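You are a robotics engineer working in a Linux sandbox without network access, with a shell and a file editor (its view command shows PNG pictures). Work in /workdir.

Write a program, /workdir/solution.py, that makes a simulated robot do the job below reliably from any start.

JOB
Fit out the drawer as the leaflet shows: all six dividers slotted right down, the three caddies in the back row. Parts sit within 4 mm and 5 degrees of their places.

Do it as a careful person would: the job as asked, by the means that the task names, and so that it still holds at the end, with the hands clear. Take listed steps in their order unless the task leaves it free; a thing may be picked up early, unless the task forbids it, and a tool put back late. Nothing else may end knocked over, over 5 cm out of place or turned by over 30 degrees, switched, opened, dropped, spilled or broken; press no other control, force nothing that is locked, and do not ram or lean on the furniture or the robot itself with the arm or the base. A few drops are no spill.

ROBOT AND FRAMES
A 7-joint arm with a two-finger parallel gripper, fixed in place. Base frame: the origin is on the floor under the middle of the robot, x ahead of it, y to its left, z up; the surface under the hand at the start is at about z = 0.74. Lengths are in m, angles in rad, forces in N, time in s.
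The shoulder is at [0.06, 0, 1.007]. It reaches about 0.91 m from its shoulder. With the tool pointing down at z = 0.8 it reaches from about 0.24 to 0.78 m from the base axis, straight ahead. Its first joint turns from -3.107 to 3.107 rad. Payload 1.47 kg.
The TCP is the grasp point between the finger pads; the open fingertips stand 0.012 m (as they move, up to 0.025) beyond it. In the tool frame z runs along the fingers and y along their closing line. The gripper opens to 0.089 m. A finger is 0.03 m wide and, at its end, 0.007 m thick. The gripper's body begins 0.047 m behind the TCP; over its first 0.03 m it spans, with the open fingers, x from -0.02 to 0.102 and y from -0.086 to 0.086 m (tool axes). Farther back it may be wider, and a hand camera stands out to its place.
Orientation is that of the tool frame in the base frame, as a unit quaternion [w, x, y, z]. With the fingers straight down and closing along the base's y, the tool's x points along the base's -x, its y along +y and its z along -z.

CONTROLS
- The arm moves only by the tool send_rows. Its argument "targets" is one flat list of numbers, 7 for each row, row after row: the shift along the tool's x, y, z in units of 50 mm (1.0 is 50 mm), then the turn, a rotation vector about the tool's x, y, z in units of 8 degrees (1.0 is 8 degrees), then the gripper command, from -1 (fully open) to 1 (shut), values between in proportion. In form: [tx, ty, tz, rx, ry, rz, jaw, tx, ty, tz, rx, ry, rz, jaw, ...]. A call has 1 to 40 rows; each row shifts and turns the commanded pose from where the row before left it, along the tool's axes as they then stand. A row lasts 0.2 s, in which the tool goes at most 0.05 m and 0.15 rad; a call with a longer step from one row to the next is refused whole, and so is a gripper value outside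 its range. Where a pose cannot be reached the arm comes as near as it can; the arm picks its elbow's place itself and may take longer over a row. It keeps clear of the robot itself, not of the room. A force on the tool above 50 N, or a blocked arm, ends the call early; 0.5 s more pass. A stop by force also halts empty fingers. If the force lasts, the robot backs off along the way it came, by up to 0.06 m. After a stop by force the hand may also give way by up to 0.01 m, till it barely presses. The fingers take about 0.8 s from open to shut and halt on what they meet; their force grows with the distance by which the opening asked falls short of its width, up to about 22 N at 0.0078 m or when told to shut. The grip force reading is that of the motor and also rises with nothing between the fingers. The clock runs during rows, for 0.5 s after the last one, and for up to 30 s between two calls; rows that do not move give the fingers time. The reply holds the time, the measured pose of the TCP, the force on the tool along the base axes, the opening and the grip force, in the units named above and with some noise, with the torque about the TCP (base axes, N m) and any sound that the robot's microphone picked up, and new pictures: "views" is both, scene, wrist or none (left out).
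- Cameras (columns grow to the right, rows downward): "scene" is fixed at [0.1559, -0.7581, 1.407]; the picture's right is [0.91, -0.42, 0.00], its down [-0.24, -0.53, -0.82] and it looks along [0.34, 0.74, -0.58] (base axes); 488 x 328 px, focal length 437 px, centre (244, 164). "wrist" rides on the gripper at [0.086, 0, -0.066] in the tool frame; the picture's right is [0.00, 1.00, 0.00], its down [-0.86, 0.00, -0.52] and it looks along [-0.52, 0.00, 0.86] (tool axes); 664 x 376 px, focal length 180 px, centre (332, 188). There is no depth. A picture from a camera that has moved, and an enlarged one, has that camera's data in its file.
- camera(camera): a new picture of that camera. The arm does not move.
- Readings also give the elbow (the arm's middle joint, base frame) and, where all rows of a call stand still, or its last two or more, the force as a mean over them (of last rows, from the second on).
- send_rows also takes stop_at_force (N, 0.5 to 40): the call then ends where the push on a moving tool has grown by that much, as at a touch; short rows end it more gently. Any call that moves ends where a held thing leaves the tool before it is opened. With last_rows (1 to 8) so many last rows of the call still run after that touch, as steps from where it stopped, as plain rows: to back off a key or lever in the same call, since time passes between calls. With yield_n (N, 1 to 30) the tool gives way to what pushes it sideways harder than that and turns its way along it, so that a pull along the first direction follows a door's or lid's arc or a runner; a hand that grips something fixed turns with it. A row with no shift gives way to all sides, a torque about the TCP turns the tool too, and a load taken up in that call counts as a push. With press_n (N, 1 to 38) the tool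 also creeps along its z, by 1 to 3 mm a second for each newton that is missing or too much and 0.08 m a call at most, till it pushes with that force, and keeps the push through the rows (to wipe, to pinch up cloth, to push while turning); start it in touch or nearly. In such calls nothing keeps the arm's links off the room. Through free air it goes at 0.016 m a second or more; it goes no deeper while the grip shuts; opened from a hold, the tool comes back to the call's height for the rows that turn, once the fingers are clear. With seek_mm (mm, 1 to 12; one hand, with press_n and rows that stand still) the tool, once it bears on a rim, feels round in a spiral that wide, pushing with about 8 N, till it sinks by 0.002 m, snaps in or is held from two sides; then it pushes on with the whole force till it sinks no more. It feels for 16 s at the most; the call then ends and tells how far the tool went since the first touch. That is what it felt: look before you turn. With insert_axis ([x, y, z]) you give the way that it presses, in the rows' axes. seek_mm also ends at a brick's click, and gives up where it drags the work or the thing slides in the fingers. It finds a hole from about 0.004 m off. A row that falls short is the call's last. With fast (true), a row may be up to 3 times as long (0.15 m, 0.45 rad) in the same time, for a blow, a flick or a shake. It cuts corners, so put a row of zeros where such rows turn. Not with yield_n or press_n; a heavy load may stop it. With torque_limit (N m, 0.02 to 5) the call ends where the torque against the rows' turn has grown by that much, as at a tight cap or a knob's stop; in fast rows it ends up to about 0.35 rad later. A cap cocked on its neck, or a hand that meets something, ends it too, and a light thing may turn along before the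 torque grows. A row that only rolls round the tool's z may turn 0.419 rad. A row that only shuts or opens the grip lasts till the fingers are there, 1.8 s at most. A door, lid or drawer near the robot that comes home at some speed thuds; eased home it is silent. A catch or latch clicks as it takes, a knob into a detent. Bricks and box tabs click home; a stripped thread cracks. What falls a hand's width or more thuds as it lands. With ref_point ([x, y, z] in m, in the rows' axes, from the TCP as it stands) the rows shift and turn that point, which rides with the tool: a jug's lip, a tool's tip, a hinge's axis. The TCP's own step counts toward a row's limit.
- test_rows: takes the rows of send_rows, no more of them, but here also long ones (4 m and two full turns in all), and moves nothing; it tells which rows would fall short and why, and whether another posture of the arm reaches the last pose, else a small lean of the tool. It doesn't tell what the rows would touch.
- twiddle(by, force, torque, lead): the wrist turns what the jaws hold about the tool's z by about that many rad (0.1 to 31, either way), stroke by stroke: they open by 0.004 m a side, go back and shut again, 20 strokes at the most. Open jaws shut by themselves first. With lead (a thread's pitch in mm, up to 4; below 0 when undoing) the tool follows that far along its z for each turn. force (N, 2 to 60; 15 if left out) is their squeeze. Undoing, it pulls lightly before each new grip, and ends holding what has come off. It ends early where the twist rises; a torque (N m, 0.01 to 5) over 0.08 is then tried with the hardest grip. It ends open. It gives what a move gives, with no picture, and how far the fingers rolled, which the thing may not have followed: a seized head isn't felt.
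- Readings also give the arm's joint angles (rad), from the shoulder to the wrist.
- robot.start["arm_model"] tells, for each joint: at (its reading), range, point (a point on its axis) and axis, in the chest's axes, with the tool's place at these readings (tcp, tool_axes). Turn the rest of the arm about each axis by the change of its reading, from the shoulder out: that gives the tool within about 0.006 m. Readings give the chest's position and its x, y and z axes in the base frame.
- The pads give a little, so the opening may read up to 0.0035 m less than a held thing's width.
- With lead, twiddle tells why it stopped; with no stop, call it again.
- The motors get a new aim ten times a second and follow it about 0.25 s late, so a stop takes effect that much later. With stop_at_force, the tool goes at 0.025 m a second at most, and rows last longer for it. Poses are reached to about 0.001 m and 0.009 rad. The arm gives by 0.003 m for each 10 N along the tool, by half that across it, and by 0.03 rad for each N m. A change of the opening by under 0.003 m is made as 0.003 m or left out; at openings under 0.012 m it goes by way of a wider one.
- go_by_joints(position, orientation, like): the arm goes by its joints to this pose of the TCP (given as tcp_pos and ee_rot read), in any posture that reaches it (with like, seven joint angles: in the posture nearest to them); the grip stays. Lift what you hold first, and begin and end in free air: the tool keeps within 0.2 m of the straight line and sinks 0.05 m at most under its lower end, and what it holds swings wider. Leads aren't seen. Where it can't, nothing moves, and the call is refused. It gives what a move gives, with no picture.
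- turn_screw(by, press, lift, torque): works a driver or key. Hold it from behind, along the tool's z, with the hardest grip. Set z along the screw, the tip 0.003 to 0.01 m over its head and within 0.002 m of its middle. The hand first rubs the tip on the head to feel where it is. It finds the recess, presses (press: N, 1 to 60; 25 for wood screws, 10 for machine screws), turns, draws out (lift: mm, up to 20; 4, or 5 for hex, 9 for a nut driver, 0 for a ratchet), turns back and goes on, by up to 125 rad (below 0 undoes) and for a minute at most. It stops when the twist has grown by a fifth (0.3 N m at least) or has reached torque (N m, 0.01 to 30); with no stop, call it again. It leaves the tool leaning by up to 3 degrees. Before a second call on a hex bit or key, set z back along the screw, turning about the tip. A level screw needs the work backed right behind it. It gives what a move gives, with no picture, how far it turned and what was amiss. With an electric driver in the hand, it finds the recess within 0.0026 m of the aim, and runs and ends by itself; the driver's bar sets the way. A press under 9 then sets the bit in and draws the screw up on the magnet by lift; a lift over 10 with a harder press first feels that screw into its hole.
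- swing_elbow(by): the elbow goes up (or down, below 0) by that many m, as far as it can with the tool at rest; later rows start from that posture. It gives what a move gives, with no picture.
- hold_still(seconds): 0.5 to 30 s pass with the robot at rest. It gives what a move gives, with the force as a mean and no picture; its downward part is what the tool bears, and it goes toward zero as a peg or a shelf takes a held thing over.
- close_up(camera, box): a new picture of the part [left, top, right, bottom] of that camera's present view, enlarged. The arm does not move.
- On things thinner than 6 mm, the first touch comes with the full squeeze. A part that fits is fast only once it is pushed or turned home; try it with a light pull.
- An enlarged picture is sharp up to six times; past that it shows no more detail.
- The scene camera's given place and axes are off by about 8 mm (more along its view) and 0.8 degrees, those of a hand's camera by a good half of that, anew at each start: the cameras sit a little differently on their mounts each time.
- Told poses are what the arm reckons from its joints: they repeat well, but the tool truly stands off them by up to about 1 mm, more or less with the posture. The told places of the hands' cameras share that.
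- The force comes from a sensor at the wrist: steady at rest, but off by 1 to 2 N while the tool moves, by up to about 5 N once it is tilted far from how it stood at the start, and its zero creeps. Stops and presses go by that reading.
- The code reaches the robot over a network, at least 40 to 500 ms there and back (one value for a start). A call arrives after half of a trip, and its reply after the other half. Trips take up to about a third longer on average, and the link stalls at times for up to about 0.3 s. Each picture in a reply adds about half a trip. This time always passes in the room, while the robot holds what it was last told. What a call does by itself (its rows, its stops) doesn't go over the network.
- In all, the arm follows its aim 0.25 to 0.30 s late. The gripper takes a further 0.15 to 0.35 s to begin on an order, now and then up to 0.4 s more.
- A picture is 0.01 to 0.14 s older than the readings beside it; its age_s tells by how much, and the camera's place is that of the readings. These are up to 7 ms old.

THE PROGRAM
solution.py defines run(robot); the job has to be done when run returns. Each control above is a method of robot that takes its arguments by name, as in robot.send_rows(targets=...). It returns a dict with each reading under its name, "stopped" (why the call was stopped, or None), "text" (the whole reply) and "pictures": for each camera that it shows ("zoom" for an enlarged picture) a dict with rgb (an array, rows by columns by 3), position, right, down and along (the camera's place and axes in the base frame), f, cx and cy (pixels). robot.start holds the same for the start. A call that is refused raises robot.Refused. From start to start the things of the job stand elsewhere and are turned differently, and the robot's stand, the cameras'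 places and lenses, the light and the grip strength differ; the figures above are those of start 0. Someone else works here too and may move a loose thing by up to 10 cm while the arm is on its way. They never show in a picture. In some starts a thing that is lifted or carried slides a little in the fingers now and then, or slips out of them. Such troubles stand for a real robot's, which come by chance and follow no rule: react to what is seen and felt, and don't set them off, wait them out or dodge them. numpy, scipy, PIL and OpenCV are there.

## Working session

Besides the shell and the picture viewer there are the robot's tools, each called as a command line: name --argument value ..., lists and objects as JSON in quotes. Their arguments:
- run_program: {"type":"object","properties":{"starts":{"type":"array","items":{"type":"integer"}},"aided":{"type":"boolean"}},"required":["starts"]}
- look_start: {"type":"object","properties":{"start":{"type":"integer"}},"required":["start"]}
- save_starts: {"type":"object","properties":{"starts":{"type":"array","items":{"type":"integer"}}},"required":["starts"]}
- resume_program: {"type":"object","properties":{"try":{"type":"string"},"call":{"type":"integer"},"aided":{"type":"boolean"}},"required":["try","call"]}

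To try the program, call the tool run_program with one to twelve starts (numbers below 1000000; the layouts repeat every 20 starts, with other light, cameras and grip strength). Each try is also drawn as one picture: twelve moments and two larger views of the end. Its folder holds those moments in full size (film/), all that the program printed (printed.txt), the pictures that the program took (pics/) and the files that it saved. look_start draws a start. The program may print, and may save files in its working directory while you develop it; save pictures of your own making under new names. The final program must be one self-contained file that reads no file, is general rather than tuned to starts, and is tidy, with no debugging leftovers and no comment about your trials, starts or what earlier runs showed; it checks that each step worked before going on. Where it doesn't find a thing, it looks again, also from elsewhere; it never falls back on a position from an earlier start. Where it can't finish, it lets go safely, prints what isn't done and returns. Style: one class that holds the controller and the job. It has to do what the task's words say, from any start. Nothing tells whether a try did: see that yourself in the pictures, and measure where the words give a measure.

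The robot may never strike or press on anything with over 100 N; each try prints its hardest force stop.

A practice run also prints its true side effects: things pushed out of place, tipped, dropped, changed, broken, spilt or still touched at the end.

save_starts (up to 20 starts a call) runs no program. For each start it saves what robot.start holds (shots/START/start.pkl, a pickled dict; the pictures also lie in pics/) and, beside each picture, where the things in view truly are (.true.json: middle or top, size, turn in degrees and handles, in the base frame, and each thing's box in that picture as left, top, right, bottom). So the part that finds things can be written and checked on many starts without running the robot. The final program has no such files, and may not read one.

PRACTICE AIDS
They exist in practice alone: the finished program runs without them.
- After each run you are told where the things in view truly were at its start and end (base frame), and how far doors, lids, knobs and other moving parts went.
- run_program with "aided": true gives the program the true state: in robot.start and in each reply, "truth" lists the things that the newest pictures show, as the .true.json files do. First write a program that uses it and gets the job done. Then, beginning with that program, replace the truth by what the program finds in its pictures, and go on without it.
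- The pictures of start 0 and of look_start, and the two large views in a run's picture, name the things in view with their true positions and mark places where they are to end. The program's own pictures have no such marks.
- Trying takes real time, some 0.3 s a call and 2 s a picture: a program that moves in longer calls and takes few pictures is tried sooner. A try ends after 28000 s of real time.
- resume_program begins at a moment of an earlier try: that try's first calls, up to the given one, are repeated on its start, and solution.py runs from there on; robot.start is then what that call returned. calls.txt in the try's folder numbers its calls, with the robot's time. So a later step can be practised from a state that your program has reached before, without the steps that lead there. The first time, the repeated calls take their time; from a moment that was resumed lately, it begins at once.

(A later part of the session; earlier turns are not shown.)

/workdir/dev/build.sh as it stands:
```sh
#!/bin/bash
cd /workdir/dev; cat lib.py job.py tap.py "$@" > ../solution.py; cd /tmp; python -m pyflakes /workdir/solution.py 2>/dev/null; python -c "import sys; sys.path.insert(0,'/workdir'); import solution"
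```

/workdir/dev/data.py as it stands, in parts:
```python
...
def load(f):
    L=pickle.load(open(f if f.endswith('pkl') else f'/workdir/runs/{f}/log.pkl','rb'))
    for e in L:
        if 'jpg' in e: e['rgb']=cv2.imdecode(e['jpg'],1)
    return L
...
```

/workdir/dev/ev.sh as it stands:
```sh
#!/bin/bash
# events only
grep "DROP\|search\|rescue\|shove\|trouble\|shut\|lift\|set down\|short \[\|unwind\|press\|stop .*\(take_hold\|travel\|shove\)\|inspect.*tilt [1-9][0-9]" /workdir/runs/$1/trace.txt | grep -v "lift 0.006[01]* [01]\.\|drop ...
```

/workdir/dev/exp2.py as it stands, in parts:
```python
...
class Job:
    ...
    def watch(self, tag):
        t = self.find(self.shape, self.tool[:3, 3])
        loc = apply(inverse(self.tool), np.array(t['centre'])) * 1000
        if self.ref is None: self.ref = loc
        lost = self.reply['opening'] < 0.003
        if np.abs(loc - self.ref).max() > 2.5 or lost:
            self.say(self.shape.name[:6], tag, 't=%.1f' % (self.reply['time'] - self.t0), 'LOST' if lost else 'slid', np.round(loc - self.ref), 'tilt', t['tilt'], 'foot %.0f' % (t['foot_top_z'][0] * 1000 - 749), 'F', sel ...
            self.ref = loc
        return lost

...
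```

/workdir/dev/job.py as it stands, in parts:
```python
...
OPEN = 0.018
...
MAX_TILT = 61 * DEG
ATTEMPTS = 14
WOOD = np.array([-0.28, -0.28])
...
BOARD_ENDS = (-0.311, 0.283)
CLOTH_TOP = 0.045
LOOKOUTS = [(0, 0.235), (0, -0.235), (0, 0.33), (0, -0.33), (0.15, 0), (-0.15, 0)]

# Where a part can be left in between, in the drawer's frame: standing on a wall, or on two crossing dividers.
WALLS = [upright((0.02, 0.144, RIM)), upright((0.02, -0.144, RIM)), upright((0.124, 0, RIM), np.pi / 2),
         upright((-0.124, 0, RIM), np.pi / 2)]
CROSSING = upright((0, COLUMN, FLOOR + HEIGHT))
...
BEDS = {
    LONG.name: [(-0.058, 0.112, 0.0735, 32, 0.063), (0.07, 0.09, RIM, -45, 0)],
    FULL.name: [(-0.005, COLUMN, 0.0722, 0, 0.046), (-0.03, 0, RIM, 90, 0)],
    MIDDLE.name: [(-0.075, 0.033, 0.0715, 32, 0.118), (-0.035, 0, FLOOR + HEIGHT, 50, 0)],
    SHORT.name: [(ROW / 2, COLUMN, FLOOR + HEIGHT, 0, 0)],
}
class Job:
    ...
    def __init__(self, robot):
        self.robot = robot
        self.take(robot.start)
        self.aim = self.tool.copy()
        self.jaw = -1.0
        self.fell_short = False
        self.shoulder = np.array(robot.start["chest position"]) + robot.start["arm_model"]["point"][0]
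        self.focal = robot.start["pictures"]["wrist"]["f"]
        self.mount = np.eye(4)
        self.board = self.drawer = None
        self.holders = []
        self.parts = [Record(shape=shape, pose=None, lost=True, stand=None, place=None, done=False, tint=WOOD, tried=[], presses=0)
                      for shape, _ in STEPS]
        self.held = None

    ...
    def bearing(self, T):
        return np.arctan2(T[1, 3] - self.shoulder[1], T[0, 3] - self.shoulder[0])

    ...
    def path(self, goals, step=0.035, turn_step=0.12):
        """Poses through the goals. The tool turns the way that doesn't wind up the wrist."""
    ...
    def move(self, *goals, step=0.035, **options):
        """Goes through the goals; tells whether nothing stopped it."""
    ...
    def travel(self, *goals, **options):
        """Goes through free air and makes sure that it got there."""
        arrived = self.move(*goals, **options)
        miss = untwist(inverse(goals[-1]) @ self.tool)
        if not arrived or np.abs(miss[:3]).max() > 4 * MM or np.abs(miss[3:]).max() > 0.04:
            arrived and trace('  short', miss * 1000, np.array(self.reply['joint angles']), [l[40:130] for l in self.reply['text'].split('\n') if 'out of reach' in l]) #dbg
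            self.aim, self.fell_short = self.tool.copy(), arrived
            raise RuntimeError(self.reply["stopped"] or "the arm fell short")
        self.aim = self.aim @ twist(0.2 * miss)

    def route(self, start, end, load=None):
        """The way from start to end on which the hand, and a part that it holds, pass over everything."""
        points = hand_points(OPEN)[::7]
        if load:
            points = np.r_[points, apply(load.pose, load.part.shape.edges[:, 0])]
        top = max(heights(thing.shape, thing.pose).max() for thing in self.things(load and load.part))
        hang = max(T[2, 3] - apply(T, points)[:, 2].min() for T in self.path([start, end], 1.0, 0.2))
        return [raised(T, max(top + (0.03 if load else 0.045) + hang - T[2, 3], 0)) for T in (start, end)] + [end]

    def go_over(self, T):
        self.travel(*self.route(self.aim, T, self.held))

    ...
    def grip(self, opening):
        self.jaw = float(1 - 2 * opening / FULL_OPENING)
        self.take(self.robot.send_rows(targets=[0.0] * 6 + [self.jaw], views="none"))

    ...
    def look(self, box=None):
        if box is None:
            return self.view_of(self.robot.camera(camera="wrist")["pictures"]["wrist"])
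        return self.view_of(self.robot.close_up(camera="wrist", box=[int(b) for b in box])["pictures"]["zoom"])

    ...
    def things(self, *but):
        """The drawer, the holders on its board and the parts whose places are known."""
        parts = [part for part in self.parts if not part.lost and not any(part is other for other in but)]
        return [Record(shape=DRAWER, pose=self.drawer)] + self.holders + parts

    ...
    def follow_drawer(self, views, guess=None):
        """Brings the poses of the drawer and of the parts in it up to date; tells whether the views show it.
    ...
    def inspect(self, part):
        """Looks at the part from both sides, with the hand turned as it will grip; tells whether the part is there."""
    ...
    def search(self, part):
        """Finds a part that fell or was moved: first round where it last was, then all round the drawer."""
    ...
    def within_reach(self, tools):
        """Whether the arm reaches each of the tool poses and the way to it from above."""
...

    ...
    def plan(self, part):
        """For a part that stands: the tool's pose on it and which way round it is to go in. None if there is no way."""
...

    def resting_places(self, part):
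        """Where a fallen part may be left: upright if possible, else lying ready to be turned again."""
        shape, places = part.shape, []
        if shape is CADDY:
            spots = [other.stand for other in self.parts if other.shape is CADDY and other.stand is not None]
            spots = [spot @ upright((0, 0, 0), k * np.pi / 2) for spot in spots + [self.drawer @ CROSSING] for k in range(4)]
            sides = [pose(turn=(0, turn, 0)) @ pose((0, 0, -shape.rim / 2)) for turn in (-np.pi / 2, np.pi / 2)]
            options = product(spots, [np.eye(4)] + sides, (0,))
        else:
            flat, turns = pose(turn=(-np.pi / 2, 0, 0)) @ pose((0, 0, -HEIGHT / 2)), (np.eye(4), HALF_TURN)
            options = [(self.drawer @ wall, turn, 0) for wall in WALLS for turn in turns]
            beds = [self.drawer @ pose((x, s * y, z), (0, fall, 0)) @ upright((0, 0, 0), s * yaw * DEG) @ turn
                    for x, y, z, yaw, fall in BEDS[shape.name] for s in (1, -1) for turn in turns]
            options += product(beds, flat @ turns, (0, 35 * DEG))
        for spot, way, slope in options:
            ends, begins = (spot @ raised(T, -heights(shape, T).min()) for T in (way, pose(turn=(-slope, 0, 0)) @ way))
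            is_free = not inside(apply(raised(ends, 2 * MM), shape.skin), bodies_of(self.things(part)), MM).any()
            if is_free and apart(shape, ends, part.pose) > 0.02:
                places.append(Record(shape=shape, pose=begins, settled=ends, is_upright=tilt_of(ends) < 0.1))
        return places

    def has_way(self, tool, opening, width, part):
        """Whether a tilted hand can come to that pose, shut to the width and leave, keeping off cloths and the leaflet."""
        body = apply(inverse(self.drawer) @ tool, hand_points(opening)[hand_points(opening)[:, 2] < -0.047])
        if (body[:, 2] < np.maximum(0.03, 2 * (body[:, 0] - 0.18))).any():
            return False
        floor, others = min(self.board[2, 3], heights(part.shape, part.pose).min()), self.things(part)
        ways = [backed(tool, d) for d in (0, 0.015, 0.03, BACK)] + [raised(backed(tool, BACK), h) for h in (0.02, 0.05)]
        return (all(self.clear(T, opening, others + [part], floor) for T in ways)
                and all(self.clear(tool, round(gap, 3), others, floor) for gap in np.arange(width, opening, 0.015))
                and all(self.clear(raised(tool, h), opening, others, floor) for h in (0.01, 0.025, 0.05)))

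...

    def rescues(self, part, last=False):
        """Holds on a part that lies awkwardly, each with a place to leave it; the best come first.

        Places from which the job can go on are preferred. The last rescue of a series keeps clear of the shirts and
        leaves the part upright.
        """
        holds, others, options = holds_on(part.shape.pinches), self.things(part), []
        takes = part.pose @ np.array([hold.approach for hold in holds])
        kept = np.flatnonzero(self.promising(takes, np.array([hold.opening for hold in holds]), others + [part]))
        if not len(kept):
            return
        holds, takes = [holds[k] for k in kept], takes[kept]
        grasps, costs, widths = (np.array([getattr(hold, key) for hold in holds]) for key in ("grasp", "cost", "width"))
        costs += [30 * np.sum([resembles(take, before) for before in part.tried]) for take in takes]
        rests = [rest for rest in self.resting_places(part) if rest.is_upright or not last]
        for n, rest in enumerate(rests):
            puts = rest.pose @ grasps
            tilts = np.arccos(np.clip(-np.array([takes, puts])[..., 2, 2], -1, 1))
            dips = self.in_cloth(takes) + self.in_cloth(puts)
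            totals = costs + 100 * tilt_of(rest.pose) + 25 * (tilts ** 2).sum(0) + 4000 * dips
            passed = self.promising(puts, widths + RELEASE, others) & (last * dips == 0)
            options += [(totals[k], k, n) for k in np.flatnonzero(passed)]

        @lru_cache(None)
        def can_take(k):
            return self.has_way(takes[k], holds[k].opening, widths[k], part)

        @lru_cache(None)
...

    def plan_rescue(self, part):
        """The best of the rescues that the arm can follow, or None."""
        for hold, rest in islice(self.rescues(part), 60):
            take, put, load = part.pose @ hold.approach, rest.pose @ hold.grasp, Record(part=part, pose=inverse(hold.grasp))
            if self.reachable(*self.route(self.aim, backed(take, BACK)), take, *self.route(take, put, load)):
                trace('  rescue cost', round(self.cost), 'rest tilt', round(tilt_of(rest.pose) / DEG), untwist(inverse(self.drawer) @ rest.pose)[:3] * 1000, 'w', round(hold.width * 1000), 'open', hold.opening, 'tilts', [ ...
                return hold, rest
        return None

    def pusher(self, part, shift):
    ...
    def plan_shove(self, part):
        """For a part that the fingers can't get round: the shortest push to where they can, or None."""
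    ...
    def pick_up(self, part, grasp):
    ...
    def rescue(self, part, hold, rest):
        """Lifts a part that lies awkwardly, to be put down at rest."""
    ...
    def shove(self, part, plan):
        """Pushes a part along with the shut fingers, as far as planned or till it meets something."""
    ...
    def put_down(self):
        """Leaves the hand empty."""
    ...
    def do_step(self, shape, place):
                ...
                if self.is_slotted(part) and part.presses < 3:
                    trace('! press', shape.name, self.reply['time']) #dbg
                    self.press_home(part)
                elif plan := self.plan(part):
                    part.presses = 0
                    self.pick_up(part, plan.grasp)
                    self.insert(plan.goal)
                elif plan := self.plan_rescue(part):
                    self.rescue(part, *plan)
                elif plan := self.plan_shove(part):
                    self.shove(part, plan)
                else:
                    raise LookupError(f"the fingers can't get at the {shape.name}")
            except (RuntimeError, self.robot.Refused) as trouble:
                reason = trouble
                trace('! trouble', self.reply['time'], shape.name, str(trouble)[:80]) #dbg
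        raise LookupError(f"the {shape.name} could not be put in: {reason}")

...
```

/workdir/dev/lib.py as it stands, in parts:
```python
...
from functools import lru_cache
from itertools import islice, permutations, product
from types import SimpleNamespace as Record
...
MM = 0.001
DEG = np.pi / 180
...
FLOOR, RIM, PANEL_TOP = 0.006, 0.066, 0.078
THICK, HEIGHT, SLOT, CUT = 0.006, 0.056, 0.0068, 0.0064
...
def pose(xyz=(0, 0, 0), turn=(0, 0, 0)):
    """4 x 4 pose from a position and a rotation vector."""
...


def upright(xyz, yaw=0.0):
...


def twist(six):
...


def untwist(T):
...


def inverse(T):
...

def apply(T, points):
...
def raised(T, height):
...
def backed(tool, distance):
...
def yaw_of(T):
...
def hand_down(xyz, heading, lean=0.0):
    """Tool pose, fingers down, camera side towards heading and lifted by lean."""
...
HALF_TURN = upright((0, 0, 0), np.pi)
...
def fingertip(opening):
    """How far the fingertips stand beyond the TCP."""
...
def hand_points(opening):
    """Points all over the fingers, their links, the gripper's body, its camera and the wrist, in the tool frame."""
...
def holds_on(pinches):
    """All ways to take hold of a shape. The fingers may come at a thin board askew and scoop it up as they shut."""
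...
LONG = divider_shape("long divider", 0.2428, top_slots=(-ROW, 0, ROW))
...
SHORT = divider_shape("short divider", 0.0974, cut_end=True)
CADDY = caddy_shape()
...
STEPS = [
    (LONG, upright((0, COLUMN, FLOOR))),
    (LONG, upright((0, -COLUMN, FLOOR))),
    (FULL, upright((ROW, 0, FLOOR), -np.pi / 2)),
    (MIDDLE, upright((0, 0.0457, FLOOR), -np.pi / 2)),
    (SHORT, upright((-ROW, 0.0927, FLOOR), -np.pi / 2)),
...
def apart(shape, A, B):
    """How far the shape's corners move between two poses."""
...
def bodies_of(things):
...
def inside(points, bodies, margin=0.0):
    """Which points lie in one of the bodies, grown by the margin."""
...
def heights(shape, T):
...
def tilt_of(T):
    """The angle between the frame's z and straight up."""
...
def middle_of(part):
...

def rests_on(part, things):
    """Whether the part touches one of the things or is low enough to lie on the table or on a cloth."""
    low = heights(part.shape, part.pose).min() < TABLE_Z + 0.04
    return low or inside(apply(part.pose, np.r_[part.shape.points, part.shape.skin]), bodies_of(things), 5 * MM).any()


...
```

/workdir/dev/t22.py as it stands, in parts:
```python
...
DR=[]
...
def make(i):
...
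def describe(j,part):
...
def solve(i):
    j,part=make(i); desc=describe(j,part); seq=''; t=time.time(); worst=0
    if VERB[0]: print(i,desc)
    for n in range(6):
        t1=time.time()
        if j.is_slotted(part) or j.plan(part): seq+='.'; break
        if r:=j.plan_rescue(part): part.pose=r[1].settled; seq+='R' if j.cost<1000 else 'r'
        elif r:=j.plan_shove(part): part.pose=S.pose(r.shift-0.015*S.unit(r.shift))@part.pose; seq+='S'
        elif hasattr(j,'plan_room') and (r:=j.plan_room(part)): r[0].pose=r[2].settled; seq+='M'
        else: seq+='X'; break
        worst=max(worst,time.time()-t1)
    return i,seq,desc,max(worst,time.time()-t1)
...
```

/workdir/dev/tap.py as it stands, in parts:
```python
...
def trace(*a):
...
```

View /workdir/v/a.png

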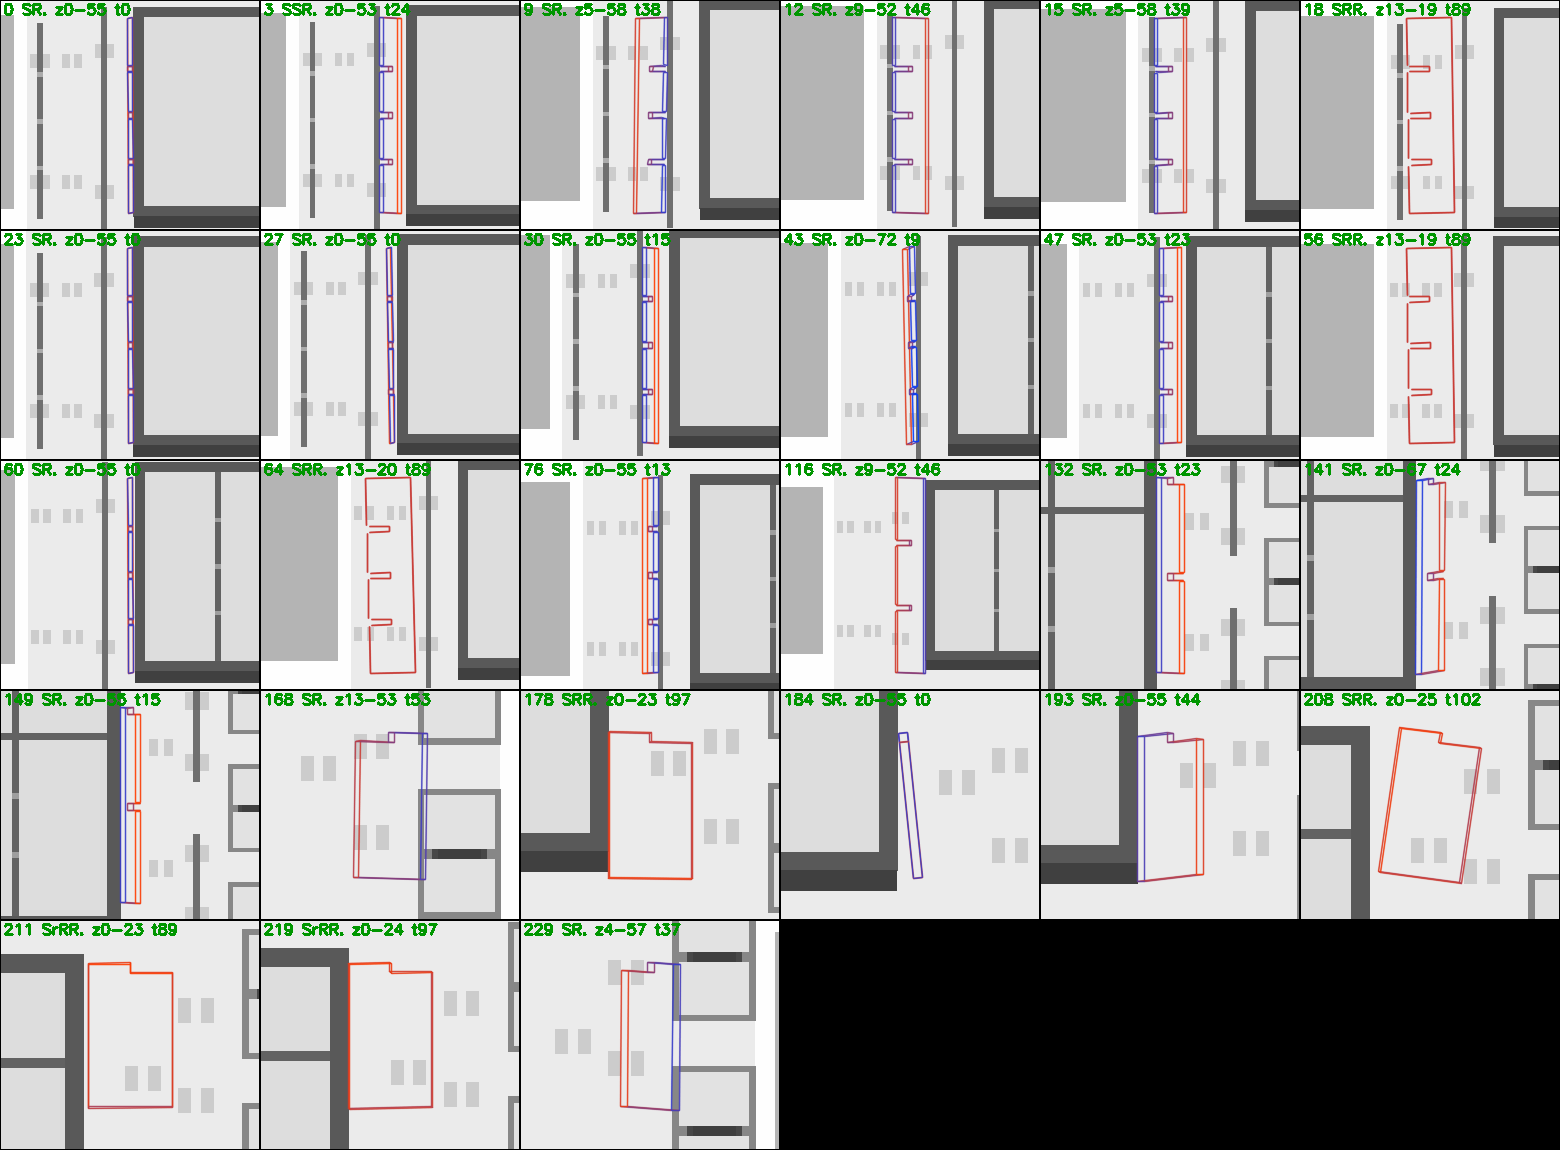

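```bash
cd /workdir/dev; cat > t24.py <<'EOF'
"""t24.py ids: the holds that come nearest to being free, with what is in their way"""
from t22 import *
def why(j,part,hold):
    take=part.pose@hold.approach; P=S.hand_points(hold.opening); X=S.apply(take,P); out=[]; tot=0
    floor=min(j.board[2,3],S.heights(part.shape,part.pose).min())
    if X[:,2].min()<floor: out.append('floor %.0f'%((floor-X[:,2].min())*1000)); tot+=floor-X[:,2].min()
    for th in j.things():
        dep=[m for m in np.arange(1,-8,-1)*.001 if S.inside(X,S.bodies_of([th]),m).any()]
        if dep: hit=S.inside(X,S.bodies_of([th]),.001); out.append('%s%s %.0f @z%.0f..%.0f'%('*'*(th is part),th.shape.name[:5],2-dep[-1]*1000,P[hit,2].max()*1000,P[hit,2].min()*1000)); tot+=.002-dep[-1]+hit.sum()*2e-5
    b=S.apply(S.inverse(j.drawer),X[P[:,2]<-.047])[:,2].min()
    return tot,out,'tilt %d w %d open %d body %d way %s'%(180-S.tilt_of(take)/S.DEG,hold.width*1000,hold.opening*1000,b*1000,j.has_way(take,hold.opening,hold.width,part)),np.round(hold.grasp[:3,3]*1000)
for i in sys.argv[1:]:
    j,part=make(int(i)); print(i,describe(j,part)); H=S.holds_on(part.shape.pinches)
    T=part.pose@np.array([h.approach for h in H]); ok=(T[:,2,2]<-np.cos(S.MAX_TILT))&j.within_reach(T)
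    B=S.bodies_of(j.things())
    cnt=[(S.inside(X:=S.apply(T[k],S.hand_points(H[k].opening)[::3]),B,.001).sum()+(X[:,2]<.749).sum(),k) for k in np.flatnonzero(ok)]
    for r in sorted([why(j,part,H[k]) for c,k in sorted(cnt)[:15]],key=lambda r:r[0])[:3]: print('    ',*r[1:])
EOF
python t24.py 165 199 207 210 216 221 224 230 235 197 172 227 122 130
```

```text
165 short mid [ -81. -193.   16.] x [ 0.95 -0.26  0.17] z [ 0.29  0.94 -0.17] r 0.39
     ['floor 2'] tilt 39 w 6 open 31 body 31 way False [58.  0. 48.]
     ['short 3 @z-47..-55'] tilt 43 w 6 open 31 body 32 way False [57.  0. 15.]
     ['short 3 @z-47..-55'] tilt 43 w 6 open 31 body 32 way False [57.  0. 15.]
199 short mid [ -84. -187.   14.] x [1.   0.07 0.04] z [ 0.06 -0.95  0.32] r 0.54
     ['holde 1 @z24..12', 'caddy 3 @z-24..-44'] tilt 26 w 6 open 31 body 51 way False [ 0.  0. 66.]
     ['caddy 4 @z-27..-77'] tilt 31 w 6 open 31 body 45 way False [-5.  0. 64.]
     ['caddy 4 @z-27..-77'] tilt 31 w 6 open 31 body 45 way False [-5.  0. 64.]
207 short mid [  62. -178.   11.] x [ 1. -0. -0.] z [ 0.    0.96 -0.29] r 0.76
     ['floor 7'] tilt 38 w 6 open 31 body 29 way False [-57.   0.   5.]
     ['floor 6', 'caddy 3 @z-44..-52'] tilt 34 w 6 open 31 body 35 way False [-55.   0.   3.]
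     ['floor 5', 'caddy 4 @z-38..-77'] tilt 31 w 6 open 31 body 39 way False [-53.   0.   2.]
210 short mid [  23. -183.   12.] x [ 0.98 -0.04  0.19] z [0.04 1.   0.  ] r 0.67
     ['floor 4', 'caddy 2 @z-24..-70', 'caddy 3 @z-47..-93'] tilt 46 w 6 open 31 body 19 way False [ 36.   0. -10.]
     ['floor 4', 'caddy 2 @z-24..-70', 'caddy 4 @z-47..-95'] tilt 46 w 6 open 31 body 19 way False [ 36.   0. -10.]
     ['floor 5', 'holde 5 @z12..-11', 'caddy 4 @z-27..-100'] tilt 51 w 6 open 31 body 11 way False [31.  0. -8.]
216 short mid [  25. -203.   13.] x [0.83 0.55 0.08] z [ 0.52 -0.83  0.2 ] r 0.66
     ['drawe 7 @z-30..-48'] tilt 12 w 56 open 64 body 63 way False [ 0. 20. 28.]
     ['drawe 7 @z-30..-48'] tilt 12 w 56 open 64 body 63 way False [ 0. 20. 28.]
     ['drawe 6 @z-39..-57', 'holde 1 @z20..20'] tilt 23 w 56 open 64 body 58 way False [-4. 19. 28.]
221 short mid [  72. -181.   13.] x [ 0.98  0.04 -0.2 ] z [-0.04  1.   -0.01] r 0.70
     [] tilt 33 w 6 open 31 body 42 way False [-58.   0.  12.]
     [] tilt 33 w 6 open 31 body 42 way True [-58.   0.  28.]
     [] tilt 48 w 6 open 24 body 18 way False [-58.   0.  26.]
224 short mid [  32. -197.   14.] x [0.83 0.54 0.11] z [ 0.52 -0.83  0.21] r 0.60
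     ['floor 1', 'caddy 3 @z-24..-55'] tilt 39 w 6 open 31 body 33 way False [13.  0. 64.]
     ['floor 1', 'caddy 4 @z-24..-85'] tilt 36 w 6 open 31 body 37 way False [16.  0. 65.]
     ['floor 1', 'drawe 5 @z-43..-57'] tilt 24 w 56 open 64 body 56 way False [-22.  19.  28.]
230 short mid [-102. -194.   14.] x [-0.99  0.07 -0.11] z [ 0.09  0.98 -0.19] r 0.55
     ['caddy 3 @z-11..-47'] tilt 32 w 6 open 31 body 41 way False [-20.   0.  -9.]
     ['caddy 3 @z-11..-47'] tilt 32 w 6 open 31 body 41 way False [-20.   0.  -9.]
     ['floor 1', 'caddy 4 @z-11..-70'] tilt 36 w 6 open 31 body 35 way False [-16.   0.  -9.]
235 short mid [  12. -221.   13.] x [0.97 0.15 0.2 ] z [ 0.15 -0.99 -0.  ] r 0.66
     ['caddy 3 @z12..-2'] tilt 11 w 56 open 64 body 84 way False [36. 20. 28.]
     ['caddy 3 @z12..-2'] tilt 11 w 56 open 64 body 79 way False [36. 20. 28.]
     ['caddy 3 @z12..-7'] tilt 3 w 56 open 64 body 86 way False [40. 19. 28.]
197 short mid [ -62. -166.   28.] x [ 0.98 -0.2  -0.  ] z [0.03 0.13 0.99] r 0.48
     ['drawe 1 @z16..-23'] tilt 30 w 6 open 14 body 79 way False [53.  0. 54.]
     ['drawe 1 @z16..-23'] tilt 30 w 6 open 14 body 49 way False [53.  0. 54.]
     ['drawe 2 @z16..16'] tilt 35 w 6 open 24 body 67 way False [53.  0. 54.]
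172 short mid [ -87. -242.   30.] x [ 1. -0. -0.] z [ 0.   -0.62  0.79] r 0.53
     [] tilt 6 w 6 open 50 body 87 way False [-18.   0.  46.]
     [] tilt 8 w 6 open 35 body 86 way False [-18.   0.  46.]
     [] tilt 6 w 6 open 38 body 99 way False [-18.   0.  58.]
227 short mid [  72. -230.   27.] x [ 0.94  0.32 -0.14] z [ 0.33 -0.68  0.66] r 0.76
     ['caddy 3 @z24..20'] tilt 12 w 6 open 31 body 103 way False [-41.   0.  64.]
     ['caddy 3 @z24..20'] tilt 12 w 6 open 31 body 98 way False [-41.   0.  64.]
     ['caddy 3 @z24..7'] tilt 12 w 6 open 38 body 90 way False [-19.   0.  58.]
122 middl mid [ -19. -172.   36.] x [ 0.99 -0.1  -0.06] z [0.09 0.38 0.92] r 0.57
     ['drawe 3 @z12..-7'] tilt 13 w 6 open 18 body 104 way False [88.  0. 65.]
     ['drawe 3 @z7..-11'] tilt 13 w 6 open 20 body 97 way False [89.  0. 58.]
     ['drawe 4 @z10..1'] tilt 23 w 6 open 50 body 75 way False [-70.   0.  47.]
130 middl mid [ -17. -174.   29.] x [1. 0. 0.] z [-0.    0.78  0.63] r 0.62
     ['drawe 3 @z24..16'] tilt 56 w 6 open 31 body 22 way False [-105.    0.   28.]
     ['drawe 4 @z24..7'] tilt 48 w 6 open 31 body 35 way False [-105.    0.   30.]
     ['drawe 4 @z24..-7'] tilt 58 w 6 open 24 body 18 way False [-105.    0.   30.]
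```

```bash
cd /workdir/dev; ls ../runs | grep "^030"; python - <<'EOF'
import pickle
for r in ('030_start0',):
  try:
    L=pickle.load(open(f'/workdir/runs/{r}/log.pkl','rb'))
    print(r,[(e['call'],e['held'] and e['held'][0][:2]) for e in L if 'pick_up/look' in e['tag']+'/look' or 'inspect' in e['tag']][:30])
  except Exception as e: print(e)
EOF
for r in ../runs/030_*; do echo $r $(grep "^cal" $r/trace.txt | cut -d'[' -f3) $(grep -c trouble $r/trace.txt); done
```

```text
030_start13
030_start17
030_start21
030_start22
030_start27
030_start29
030_start3
030_start9
[Errno 2] No such file or directory: '/workdir/runs/030_start0/log.pkl'
../runs/030_start13 462.1 -43.82 749.08 0.13 -0.64 1. ] 0
../runs/030_start17 357.48 366.88 748.15 -0.75 1.93 786.45] 0
../runs/030_start21 465.67 330.89 749.64 0.48 -0.78 784.72] 2
../runs/030_start22 394.14 401.18 748.32 -0.86 -0.49 785.36] 0
../runs/030_start27 535.7 331.41 749.12 1.84 -1.79 784.78] 16
../runs/030_start29 461.57 -45.13 748.22 -0.33 1.11 -0.64] 0
../runs/030_start3 356.74 436.39 748.92 -0.78 -0.97 787.93] 2
../runs/030_start9 461.55 -44.24 748.3 0.9 0.76 0.39] 1
```

```bash
cd /workdir/dev; python - <<'EOF'
import pickle
L=pickle.load(open(f'/workdir/runs/030_start13/log.pkl','rb'))
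print([(e['call'],e['held'] and e['held'][0][:2]) for e in L if 'inspect' in e['tag'] or e['tag'].endswith('pick_up')][14:32])
EOF
```

```text
[(122, None), (124, None), (126, None), (131, 'mi'), (152, None), (154, None), (156, None), (158, None), (163, 'sh'), (184, None), (186, None), (188, None), (190, None), (195, 'sh'), (216, None), (218, None), (220, None), (222, None)]
```

```bash
cd /workdir/dev; python state.py 030_start13 154 >/dev/null; cat > exp6.py <<'EOF'

def MAIN(j):
    part = min((p for p in j.parts if p.shape is SHORT), key=lambda p: p.pose[0, 3]); part.place = j.todo[0][1]
    j.inspect(part); j.follow_drawer([j.look()])
    # finger clearance in the empty -y cell
    for tipz in (0.008, 0.03, 0.045):
        j.grip(0.04)
        T = j.drawer @ backed(hand_down((-0.03, -0.094, tipz), 0), 0.0195)
        j.go_over(raised(T, 0.08)); j.travel(T, step=0.01)
        out = []
        for o in (0.056, 0.060, 0.064, 0.068, 0.072, 0.076, 0.08):
            j.grip(o); out.append((round(j.reply['opening'] * 1000, 1), j.reply['grasp_force'], j.reply['force'][1]))
            if o - j.reply['opening'] > 0.003: break
        print('tipz', tipz, out)
        j.grip(0.04); j.travel(raised(T, 0.08))
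    j.grip(OPEN); j.inspect(part)
    j.pick_up(part, j.plan(part).grasp)
    spot = j.drawer @ pose((-0.03, -0.075, FLOOR + 0.003), (0, 0, 0.1)) @ pose(turn=(0.25, 0, 0))
    j.held.rest = Record(pose=spot, settled=spot); j.put_down(); part.lost = True
    j.search(part)
    def show(tag):
        j.inspect(part); L = inverse(j.drawer) @ part.pose
        print(tag, apply(inverse(j.drawer), middle_of(part)) * 1000, 'yaw %.1f' % (yaw_of(L) / DEG), 'tilt %.0f' % (tilt_of(L) / DEG))
    show('lies'); print('call', j.robot.calls)
    for opening, dy, dyaw, F in ((0, 0.006, 0, 3), (0.04, -0.006, -0.1, 3)):
        m = middle_of(part); yaw = yaw_of(part.pose); yaw = yaw if np.cos(yaw - j.bearing(part.pose)) > 0 else yaw + np.pi
        T = backed(hand_down(m + (0, 0, 0.003), yaw + (np.pi / 2 if opening else 0)), fingertip(opening))
        j.grip(opening); j.go_over(raised(T, 0.07)); j.travel(raised(T, 0.006))
        j.move(raised(T, -0.005), step=0.001, stop_at_force=F); print('pressed', j.reply['force'], (j.tool - T)[:3, 3] * 1000)
        j.move(pose(j.drawer[:3, 1] * dy) @ j.aim @ pose(turn=(0, 0, -dyaw)), step=0.002); print('dragged', j.reply['force'], (j.tool - T)[:3, 3] * 1000)
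        j.travel(raised(j.aim, 0.07)); j.grip(OPEN)
        show('after')
EOF
./build.sh /tmp/resume.py exp6.py
```

```text
(no output)
```

resume_program --try "030_start13" --call 154 --aided true

```text
start 13: the program ran to its end; ended at 275 s after 9 calls; force stops 0; side effects: drawer case is still touched; drawer long is still touched; picture: runs/040_start13/film.png
truly, at the start (base frame, m): long divider middle [0.45, 0.222, 0.777], turned 0.0 degrees; long divider middle [0.45, 0.182, 0.777], turned 0.0 degrees; full-width divider middle [0.45, 0.143, 0.777], turned 0.0 degrees; middle divider middle [0.45, -0.234, 0.777], turned 0.0 degrees; short divider middle [0.375, -0.269, 0.777], turned 0.0 degrees; short divider middle [0.525, -0.27, 0.777], turned 0.0 degrees; oak caddy middle [0.334, -0.328, 0.788], turned 0.0 degrees; oak caddy middle [0.45, -0.329, 0.788], turned 0.0 degrees; oak caddy middle [0.566, -0.329, 0.788], turned 0.0 degrees; orange t-shirt middle [0.47, -0.495, 0.759], its own corners (two of the hem, then the upper outer ends) [[0.542, -0.449, 0.742], [0.561, -0.46, 0.742], [0.508, -0.545, 0.741], [0.534, -0.543, 0.742]], the middle of its top edge [0.375, -0.506, 0.761], 23% lying open; grooved drawer middle [0.444, -0.045, 0.788], turned -90.0 degrees; parts board middle [0.45, -0.06, 0.751], turned -90.0 degrees
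truly, at the end (base frame, m): long divider middle [0.463, -0.091, 0.783], turned 0.0 degrees; long divider middle [0.462, 0.003, 0.783], turned 0.0 degrees; full-width divider middle [0.52, -0.044, 0.783], turned -90.0 degrees; middle divider middle [0.462, 0.002, 0.783], turned -90.0 degrees; short divider middle [0.375, -0.269, 0.777], turned 0.0 degrees; short divider middle [0.525, -0.269, 0.777], turned 0.0 degrees; oak caddy middle [0.334, -0.328, 0.788], turned 0.0 degrees; oak caddy middle [0.45, -0.328, 0.788], turned 0.0 degrees; oak caddy middle [0.566, -0.328, 0.788], turned 0.0 degrees; parts board middle [0.45, -0.06, 0.751], turned -90.0 degrees; grooved drawer middle [0.444, -0.044, 0.788], turned -90.0 degrees; orange t-shirt middle [0.47, -0.495, 0.759], its own corners (two of the hem, then the upper outer ends) [[0.542, -0.449, 0.742], [0.561, -0.46, 0.742], [0.508, -0.545, 0.741], [0.534, -0.543, 0.742]], the middle of its top edge [0.375, -0.506, 0.761], 23% lying open; drawer leaflet middle [0.799, -0.191, 0.873], turned -83.0 degrees
! CRASH Traceback (most recent call last):
  File "solution.py", line 1590, in run
    MAIN(tap.job)
    ~~~~^^^^^^^^^
  File "solution.py", line 1632, in MAIN
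    j.go_over(raised(T, 0.08)); j.travel(T, step=0.01)
                                ~~~~~~~~^^^^^^^^^^^^^^
  File "solution.py", line 887, in travel
    raise RuntimeError(self.reply["stopped"] or "the arm fell short")
RuntimeError: the arm fell short

! end: calls 9 pics 3 time 274.6 cpu 0
```

```bash
cd /workdir/dev; ./ev.sh 039_start5 | head -12; python - <<'EOF'
import pickle
L=pickle.load(open(f'/workdir/runs/039_start5/log.pkl','rb'))
print([(i,e['call'],e['tag'][-14:]) for i,e in enumerate(L)][-26:])
EOF
sed -n 112,126p ../runs/039_start5/calls.txt | tr '\n' ';'
```

```text
!DROP long d 71
 search []
 search ['0.91 537 0.90', '0.91 539 0.90']
 inspect 0.93 273 at [ -6.77 207.86 0.46] tilt 18
 shove [1. 0. 0.] 0.03 tip [-148.18 217.22 21.34] y [1. 0. 0.] lean 15
 search ['0.84 344 0.80', '0.85 352 0.80', '0.85 348 0.80', '0.84 343 0.79']
 inspect 0.85 228 at [ 29.02 211.46 0.43] tilt 23
 rescue cost 59 rest tilt 0 [124. 0. 66.] w 6 open 0.023 tilts [16, 15] tcp [-123.54 0. 46.82] z [ 0.26 0. -0.97]
 shut 0.0067 [0.2, 3.8, 0.5]
 lift 0.0064 1.3
 set down [-0.51 0.46 -1.55] 0.0061 [0.5, 0.4, 0.9]
 search ['0.92 422 1.15', '0.92 422 1.15', '0.67 158 0.63', '0.92 422 1.15', '0.68 155 0.66']
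[(29, 78, '_round/look_at'), (30, 80, '_round/look_at'), (31, 82, '_round/look_at'), (32, 84, '_round/look_at'), (33, 86, 'nspect/look_at'), (34, 88, 'nspect/look_at'), (35, 97, '_round/look_at'), (36, 99, '_round/look_at'), (37, 101, '_round/look_at'), (38, 103, 'nspect/look_at'), (39, 105, 'nspect/look_at'), (40, 113, 'do_step/rescue'), (41, 120, 'nspect/look_at'), (42, 122, 'nspect/look_at'), (43, 124, '_round/look_at'), (44, 126, '_round/look_at'), (45, 128, '_round/look_at'), (46, 130, 'nspect/look_at'), (47, 132, 'nspect/look_at'), (48, 145, 'nspect/look_at'), (49, 147, 'nspect/look_at'), (50, 149, '_round/look_at'), (51, 151, '_round/look_at'), (52, 153, '_round/look_at'), (53, 155, 'nspect/look_at'), (54, 157, 'nspect/look_at')]
112 230.5 s send_rows;113 230.7 s camera;114 239.6 s send_rows;115 241.5 s send_rows;116 244.8 s send_rows;117 246.1 s send_rows;118 247.7 s send_rows;119 254.5 s send_rows;120 254.7 s close_up;121 256.6 s send_rows;122 256.8 s close_up;123 261.0 s send_rows;124 261.2 s close_up;125 263.1 s send_rows;126 263.3 s close_up;
```

```bash
cd /workdir/dev; python pics.py 039_start5 40 43 47 54
```

```text
(no output)
```

View /workdir/v/a.png

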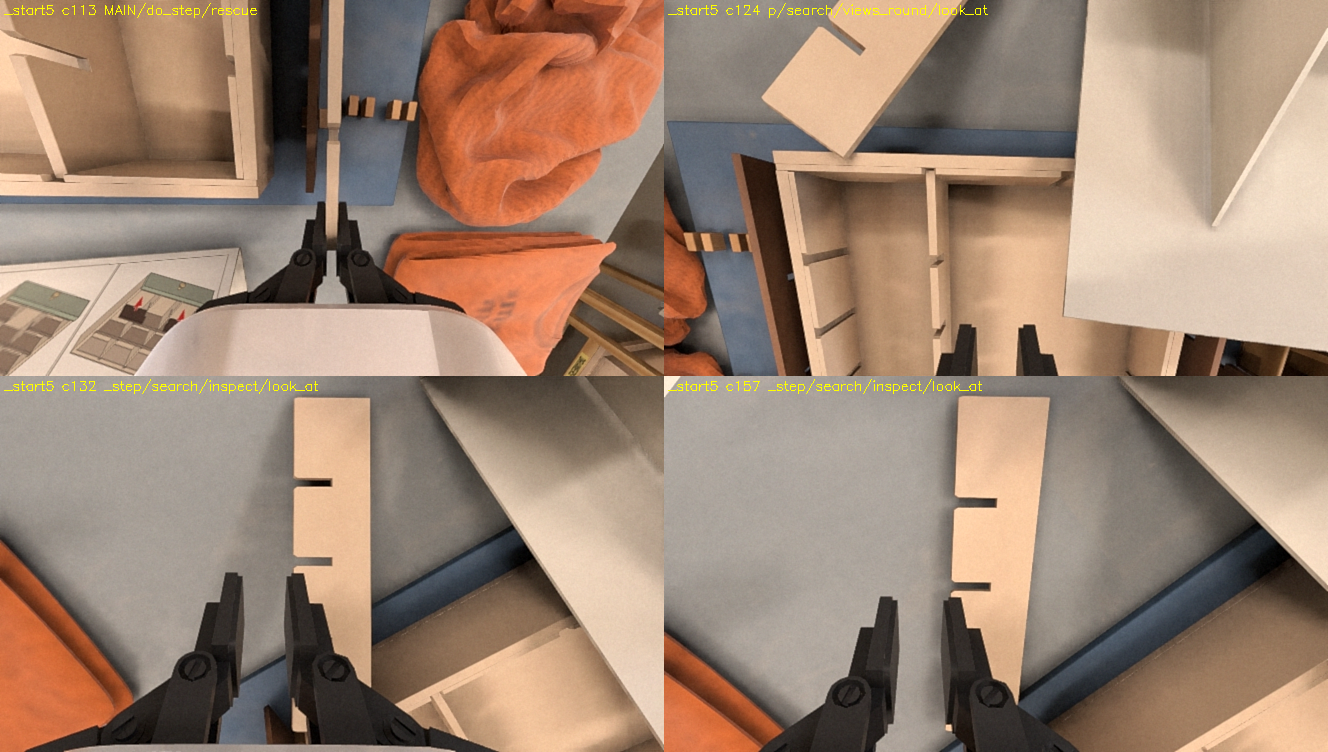

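```bash
cd /workdir/dev; python - <<'EOF'
from t22 import *
seen=set()
for n in range(20):
    T=[x for f in sorted(glob.glob(f'/workdir/shots/{n}/pics/*.true.json')) for x in json.load(open(f))['things']]
    out=[]
    for t in T:
        if 'leaflet' in t['name'] and not out:
            c=S.apply(S.inverse(DR[n]),np.array(t['centre'])); out.append((np.round(c*1000),t.get('size'),round(t['yaw']-S.yaw_of(DR[n])/S.DEG),t.get('tilt')))
    print(n,np.round(DR[n][:2,3],2),round(S.yaw_of(DR[n])/S.DEG),*out)
    seen|={t['name'] for t in T}
print(seen)
EOF
```

```text
0 [0.46 0.  ] 0
1 [0.46 0.33] 45
2 [0.39 0.4 ] 45
3 [0.36 0.44] 45
4 [0.39 0.4 ] 45
5 [0.41 0.  ] 0 (array([323., -94., 124.]), [0.42, 0.193, 0.265], -87, 0)
6 [0.41 0.  ] 0
7 [0.53 0.33] 45
8 [0.36 0.37] 45
9 [ 0.46 -0.04] 0
10 [0.43 0.44] 45
11 [0.39 0.4 ] 45
12 [0.43 0.29] 45
13 [ 0.46 -0.04] 0
14 [0.46 0.26] 45
15 [0.5  0.29] 45
16 [0.46 0.4 ] 45
17 [0.36 0.37] 45
18 [ 0.41 -0.1 ] 0
19 [0.46 0.33] 45
{'short divider', 'oak caddy', 'parts board', 'long divider', 'middle divider', 'orange t-shirt', 'grooved drawer', 'full-width divider', 'drawer leaflet'}
```

View /workdir/start0/pics/000_scene.png

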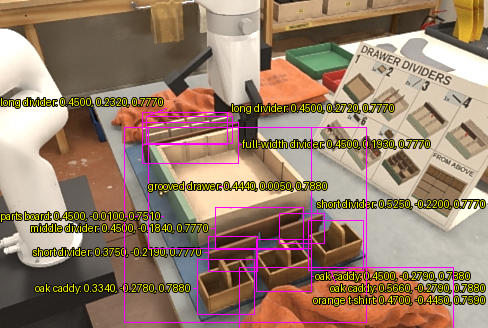

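```bash
cd /workdir/dev; python - <<'EOF'
from t22 import *
got={}
for f in sorted(glob.glob('/workdir/runs/0[123]*/log.pkl')):
    n=int(f.split('start')[1].split('/')[0])%20
    if n in got: continue
    try: L=pickle.load(open(f,'rb'))
    except Exception: continue
    for e in L:
        for t in e.get('truth') or []:
            if 'leaflet' in t['name'] and n not in got:
                c=S.apply(S.inverse(DR[n]),np.array(t['centre'])); got[n]=1; print(n,np.round(c*1000),t.get('size'),round(t['yaw']-S.yaw_of(DR[n])/S.DEG),t.get('tilt'))
EOF
```

```text
5 [323. -94. 124.] [0.42, 0.193, 0.265] -87 0
0 [ 414. -104.  124.] [0.42, 0.193, 0.265] -79 0
1 [ 384. -139.  124.] [0.42, 0.193, 0.265] -93 0
3 [329. -45. 124.] [0.42, 0.193, 0.265] -84 0
6 [405. -35. 124.] [0.42, 0.193, 0.265] -94 0
7 [404. -37. 124.] [0.42, 0.193, 0.265] -87 0
8 [ 330. -132.  124.] [0.42, 0.193, 0.265] -92 0
10 [328. -35. 124.] [0.42, 0.193, 0.265] -91 0
11 [ 345. -112.  124.] [0.42, 0.193, 0.265] -86 0
12 [ 386. -103.  124.] [0.42, 0.193, 0.265] -80 0
13 [ 338. -146.  124.] [0.42, 0.193, 0.265] -83 0
14 [387. -35. 124.] [0.42, 0.193, 0.265] -82 0
15 [314. -98. 124.] [0.42, 0.193, 0.265] -92 0
2 [325.  -0. 124.] [0.42, 0.193, 0.265] -81 0
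4 [347. -95. 124.] [0.42, 0.193, 0.265] -78 0
9 [ 322. -109.  124.] [0.42, 0.193, 0.265] -81 0
16 [356. -74. 124.] [0.42, 0.193, 0.265] -70 0
17 [337.  43. 124.] [0.42, 0.193, 0.265] -88 0
18 [427. -94. 124.] [0.42, 0.193, 0.265] -83 0
19 [375.   1. 124.] [0.42, 0.193, 0.265] -97 0
```

```bash
cd /workdir/dev; cp job.py job_v4.py; cp lib.py lib_v4.py; python - <<'EOF'
s=open('job.py').read()
def rep(a,b,n=1):
    global s
    assert s.count(a)==n,(s.count(a),a); s=s.replace(a,b)
rep('''        arrived = self.move(*goals, **options)
        miss = untwist(inverse(goals[-1]) @ self.tool)
        if not arrived or np.abs(miss[:3]).max() > 4 * MM or np.abs(miss[3:]).max() > 0.04:
            arrived and trace('  short', miss * 1000, np.array(self.reply['joint angles']), [l[40:130] for l in self.reply['text'].split('\\n') if 'out of reach' in l]) #dbg
            self.aim, self.fell_short = self.tool.copy(), arrived
            raise RuntimeError(self.reply["stopped"] or "the arm fell short")
        self.aim = self.aim @ twist(0.2 * miss)
''','''        if not self.move(*goals, **options):
            raise RuntimeError(self.reply["stopped"])
        if not self.is_at(goals[-1]):
            trace('  late', untwist(inverse(goals[-1]) @ self.tool) * 1000) #dbg
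            self.take(self.robot.hold_still(seconds=1.0))
        if not self.is_at(goals[-1]):
            trace('  short', untwist(inverse(goals[-1]) @ self.tool) * 1000, np.array(self.reply['joint angles'])) #dbg
            self.aim, self.fell_short = self.tool.copy(), True
            raise RuntimeError("the arm fell short")
        self.aim = self.aim @ twist(0.2 * untwist(inverse(goals[-1]) @ self.tool))

    def is_at(self, T):
        miss = np.abs(untwist(inverse(T) @ self.tool))
        return miss[:3].max() < 4 * MM and miss[3:].max() < 0.04

    def leaflet_top(self, points):
        """For each point, up to which height it might meet the leaflet, which leans back behind the board."""
        return self.board[2, 3] + np.minimum(2 * (apply(inverse(self.board), points)[..., 0] - LEAFLET_FOOT), LEAFLET_HEIGHT)
''')
rep('''        hang = max(T[2, 3] - apply(T, points)[:, 2].min() for T in self.path([start, end], 1.0, 0.2))
        return [raised(T, max(top + (0.03 if load else 0.045) + hang - T[2, 3], 0)) for T in (start, end)] + [end]
''','''        swept = np.array([apply(raised(T, -T[2, 3]), points) for T in self.path([start, end], 0.1, 0.2)])
        height = (np.maximum(top + (0.03 if load else 0.045), self.leaflet_top(swept)) - swept[..., 2]).max()
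        return [raised(T, max(height - T[2, 3], 0)) for T in (start, end)] + [end]
''')
rep('''        body = apply(inverse(self.drawer) @ tool, hand_points(opening)[hand_points(opening)[:, 2] < -0.047])
        if (body[:, 2] < np.maximum(0.03, 2 * (body[:, 0] - 0.18))).any():
            return False
''','''        body = apply(tool, hand_points(opening)[hand_points(opening)[:, 2] < -0.047])
        if (body[:, 2] < np.maximum(self.board[2, 3] + 0.03, self.leaflet_top(body))).any():
            return False
''')
rep('CLOTH_TOP = 0.045\n','CLOTH_TOP = 0.045\nLEAFLET_FOOT, LEAFLET_HEIGHT = 0.18, 0.28\n')
rep('place=None, done=False, tint=WOOD, tried=[], presses=0)\n                      for shape, _ in STEPS]','place=place, done=False, tint=WOOD, tried=[], presses=0)\n                      for shape, place in STEPS]')
a=s.index('    def resting_places('); b=s.index('    def has_way(')
s=s[:a]+'''    def resting_places(self, part):
        """Where a part may be left: upright, or lying ready to be turned again. It may be let go of at a slope."""
        shape, turns, level = part.shape, (np.eye(4), HALF_TURN), [np.eye(4)]
        stands = [(other.shape, other.stand) for other in self.parts if other.stand is not None]
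        gaps = [stand @ pose((side * (0.064 - shape.length / 2), 0, 0)) for kind, stand in stands if kind is LONG for side in (-1, 1)]
        if shape is CADDY:
            spots = gaps + [stand for kind, stand in stands if kind is CADDY] + [self.drawer @ CROSSING]
            sides = [pose(turn=(0, turn, 0)) @ pose((0, 0, -shape.rim / 2)) for turn in (-np.pi / 2, np.pi / 2)]
            options = product([spot @ upright((0, 0, 0), k * np.pi / 2) for spot in spots for k in range(4)], level + sides, level)
        else:
            flat = pose(turn=(-np.pi / 2, 0, 0)) @ pose((0, 0, -HEIGHT / 2))
            beds = [self.drawer @ pose((x, s * y, z), (0, fall, 0)) @ upright((0, 0, 0), s * yaw * DEG)
                    for x, y, z, yaw, fall in BEDS[shape.name] for s in (1, -1)]
            slopes = level + [pose(turn=(-35 * DEG, 0, 0))] + [pose(turn=(0, 35 * DEG, 0))] * (shape is SHORT)
            options = chain(product(gaps + [self.drawer @ wall for wall in WALLS], turns, level),
                            product([bed @ turn for bed in gaps + beds for turn in turns], flat @ turns, slopes))
        for spot, way, slope in options:
            ends, begins = (spot @ raised(T, -heights(shape, T).min()) for T in (way, slope @ way))
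            is_free = not inside(apply(raised(ends, 2 * MM), shape.skin), bodies_of(self.things(part)), MM).any()
            if is_free and apart(shape, ends, part.pose) > 0.02:
                yield Record(shape=shape, pose=begins, settled=ends, is_upright=tilt_of(ends) < 0.1)

'''+s[b:]
rep('def rescues(self, part, last=False):','def rescues(self, part, last=False, shunned=()):')
rep('''        leaves the part upright.
''','''        leaves the part upright. The places keep well away from the shunned things.
''')
rep('''        rests = [rest for rest in self.resting_places(part) if rest.is_upright or not last]
''','''        rests = [rest for rest in self.resting_places(part) if (rest.is_upright or not last) and not is_near(rest, shunned)]
''')
rep('totals = costs + 100 * tilt_of(rest.pose) + 25','totals = costs + 100 * tilt_of(rest.pose) + 200 * rest.pose[2, 3] - 150 + 25')
rep('''    def plan_rescue(self, part):
        """The best of the rescues that the arm can follow, or None."""
        for hold, rest in islice(self.rescues(part), 60):''','''    def plan_rescue(self, part, *limits):
        """The best of the rescues that the arm can follow, or None."""
        for hold, rest in islice(self.rescues(part, *limits), 60):''')
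rep("                return hold, rest\n        return None\n",'''                return part, hold, rest
        return None

    def plan_room(self, part):
        """For a part that is hemmed in: a rescue that sets the nearest loose neighbour aside, or None."""
        others = [other for other in self.parts if not (other is part or other.done or other.lost) and is_near(other, [part])]
        others.sort(key=lambda other: np.linalg.norm(middle_of(other) - middle_of(part)))
        return next(filter(None, (self.plan_rescue(other, True, [part]) for other in others)), None)
''')
rep('''                    self.rescue(part, *plan)
                elif plan := self.plan_shove(part):
                    self.shove(part, plan)
''','''                    self.rescue(*plan)
                elif plan := self.plan_shove(part):
                    self.shove(part, plan)
                elif plan := self.plan_room(part):
                    self.rescue(*plan)
''')
rep('ATTEMPTS = 14','ATTEMPTS = 20')
open('job.py','w').write(s)
s=open('lib.py').read()
rep('import islice,','import chain, islice,')
rep('def rests_on(','''def is_near(part, things):
    """Whether there may be too little room for the hand between the part and one of the things."""
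    return inside(apply(part.pose, part.shape.skin), bodies_of(things), 0.06).any()


def rests_on(''')
open('lib.py','w').write(s)
for f in ('t22.py','t19.py'):
    s=open(f).read(); s=s.replace('part.pose=r[1].settled','part.pose=r[2].settled').replace('for n in range(6)','for n in range(8)'); open(f,'w').write(s)
EOF
./build.sh; export OMP_NUM_THREADS=1 OPENBLAS_NUM_THREADS=1; time python t22.py k=345
```

```text
0 {'R.': 17, 'SR.': 16, '.': 5, 'SSR.': 1, 'SRR.': 1}
1 {'R.': 13, '.': 10, 'SR.': 9, 'RR.': 6, 'SRR.': 2}
2 {'R.': 23, '.': 9, 'RR.': 6, 'SRR.': 1, 'SR.': 1}
3 {'R.': 14, '.': 10, 'RR.': 7, 'SR.': 7, 'MMMX': 2}
4 {'RR.': 9, 'R.': 8, 'X': 7, '.': 5, 'SRR.': 4, 'SR.': 4, 'MR.': 1, 'MX': 1, 'MSMR.': 1}
5 {'SRR.': 9, '.': 9, 'R.': 8, 'RR.': 5, 'MMX': 3, 'MR.': 2, 'MRR.': 2, 'MMMX': 1, 'SR.': 1}
6 {'.': 27, 'R.': 13}
7 {'.': 31, 'R.': 9}
8 {'.': 25, 'R.': 15}
fail 14 of 360 worst time 75
real	4m49.382s
user	9m32.590s
sys	0m1.045s
```

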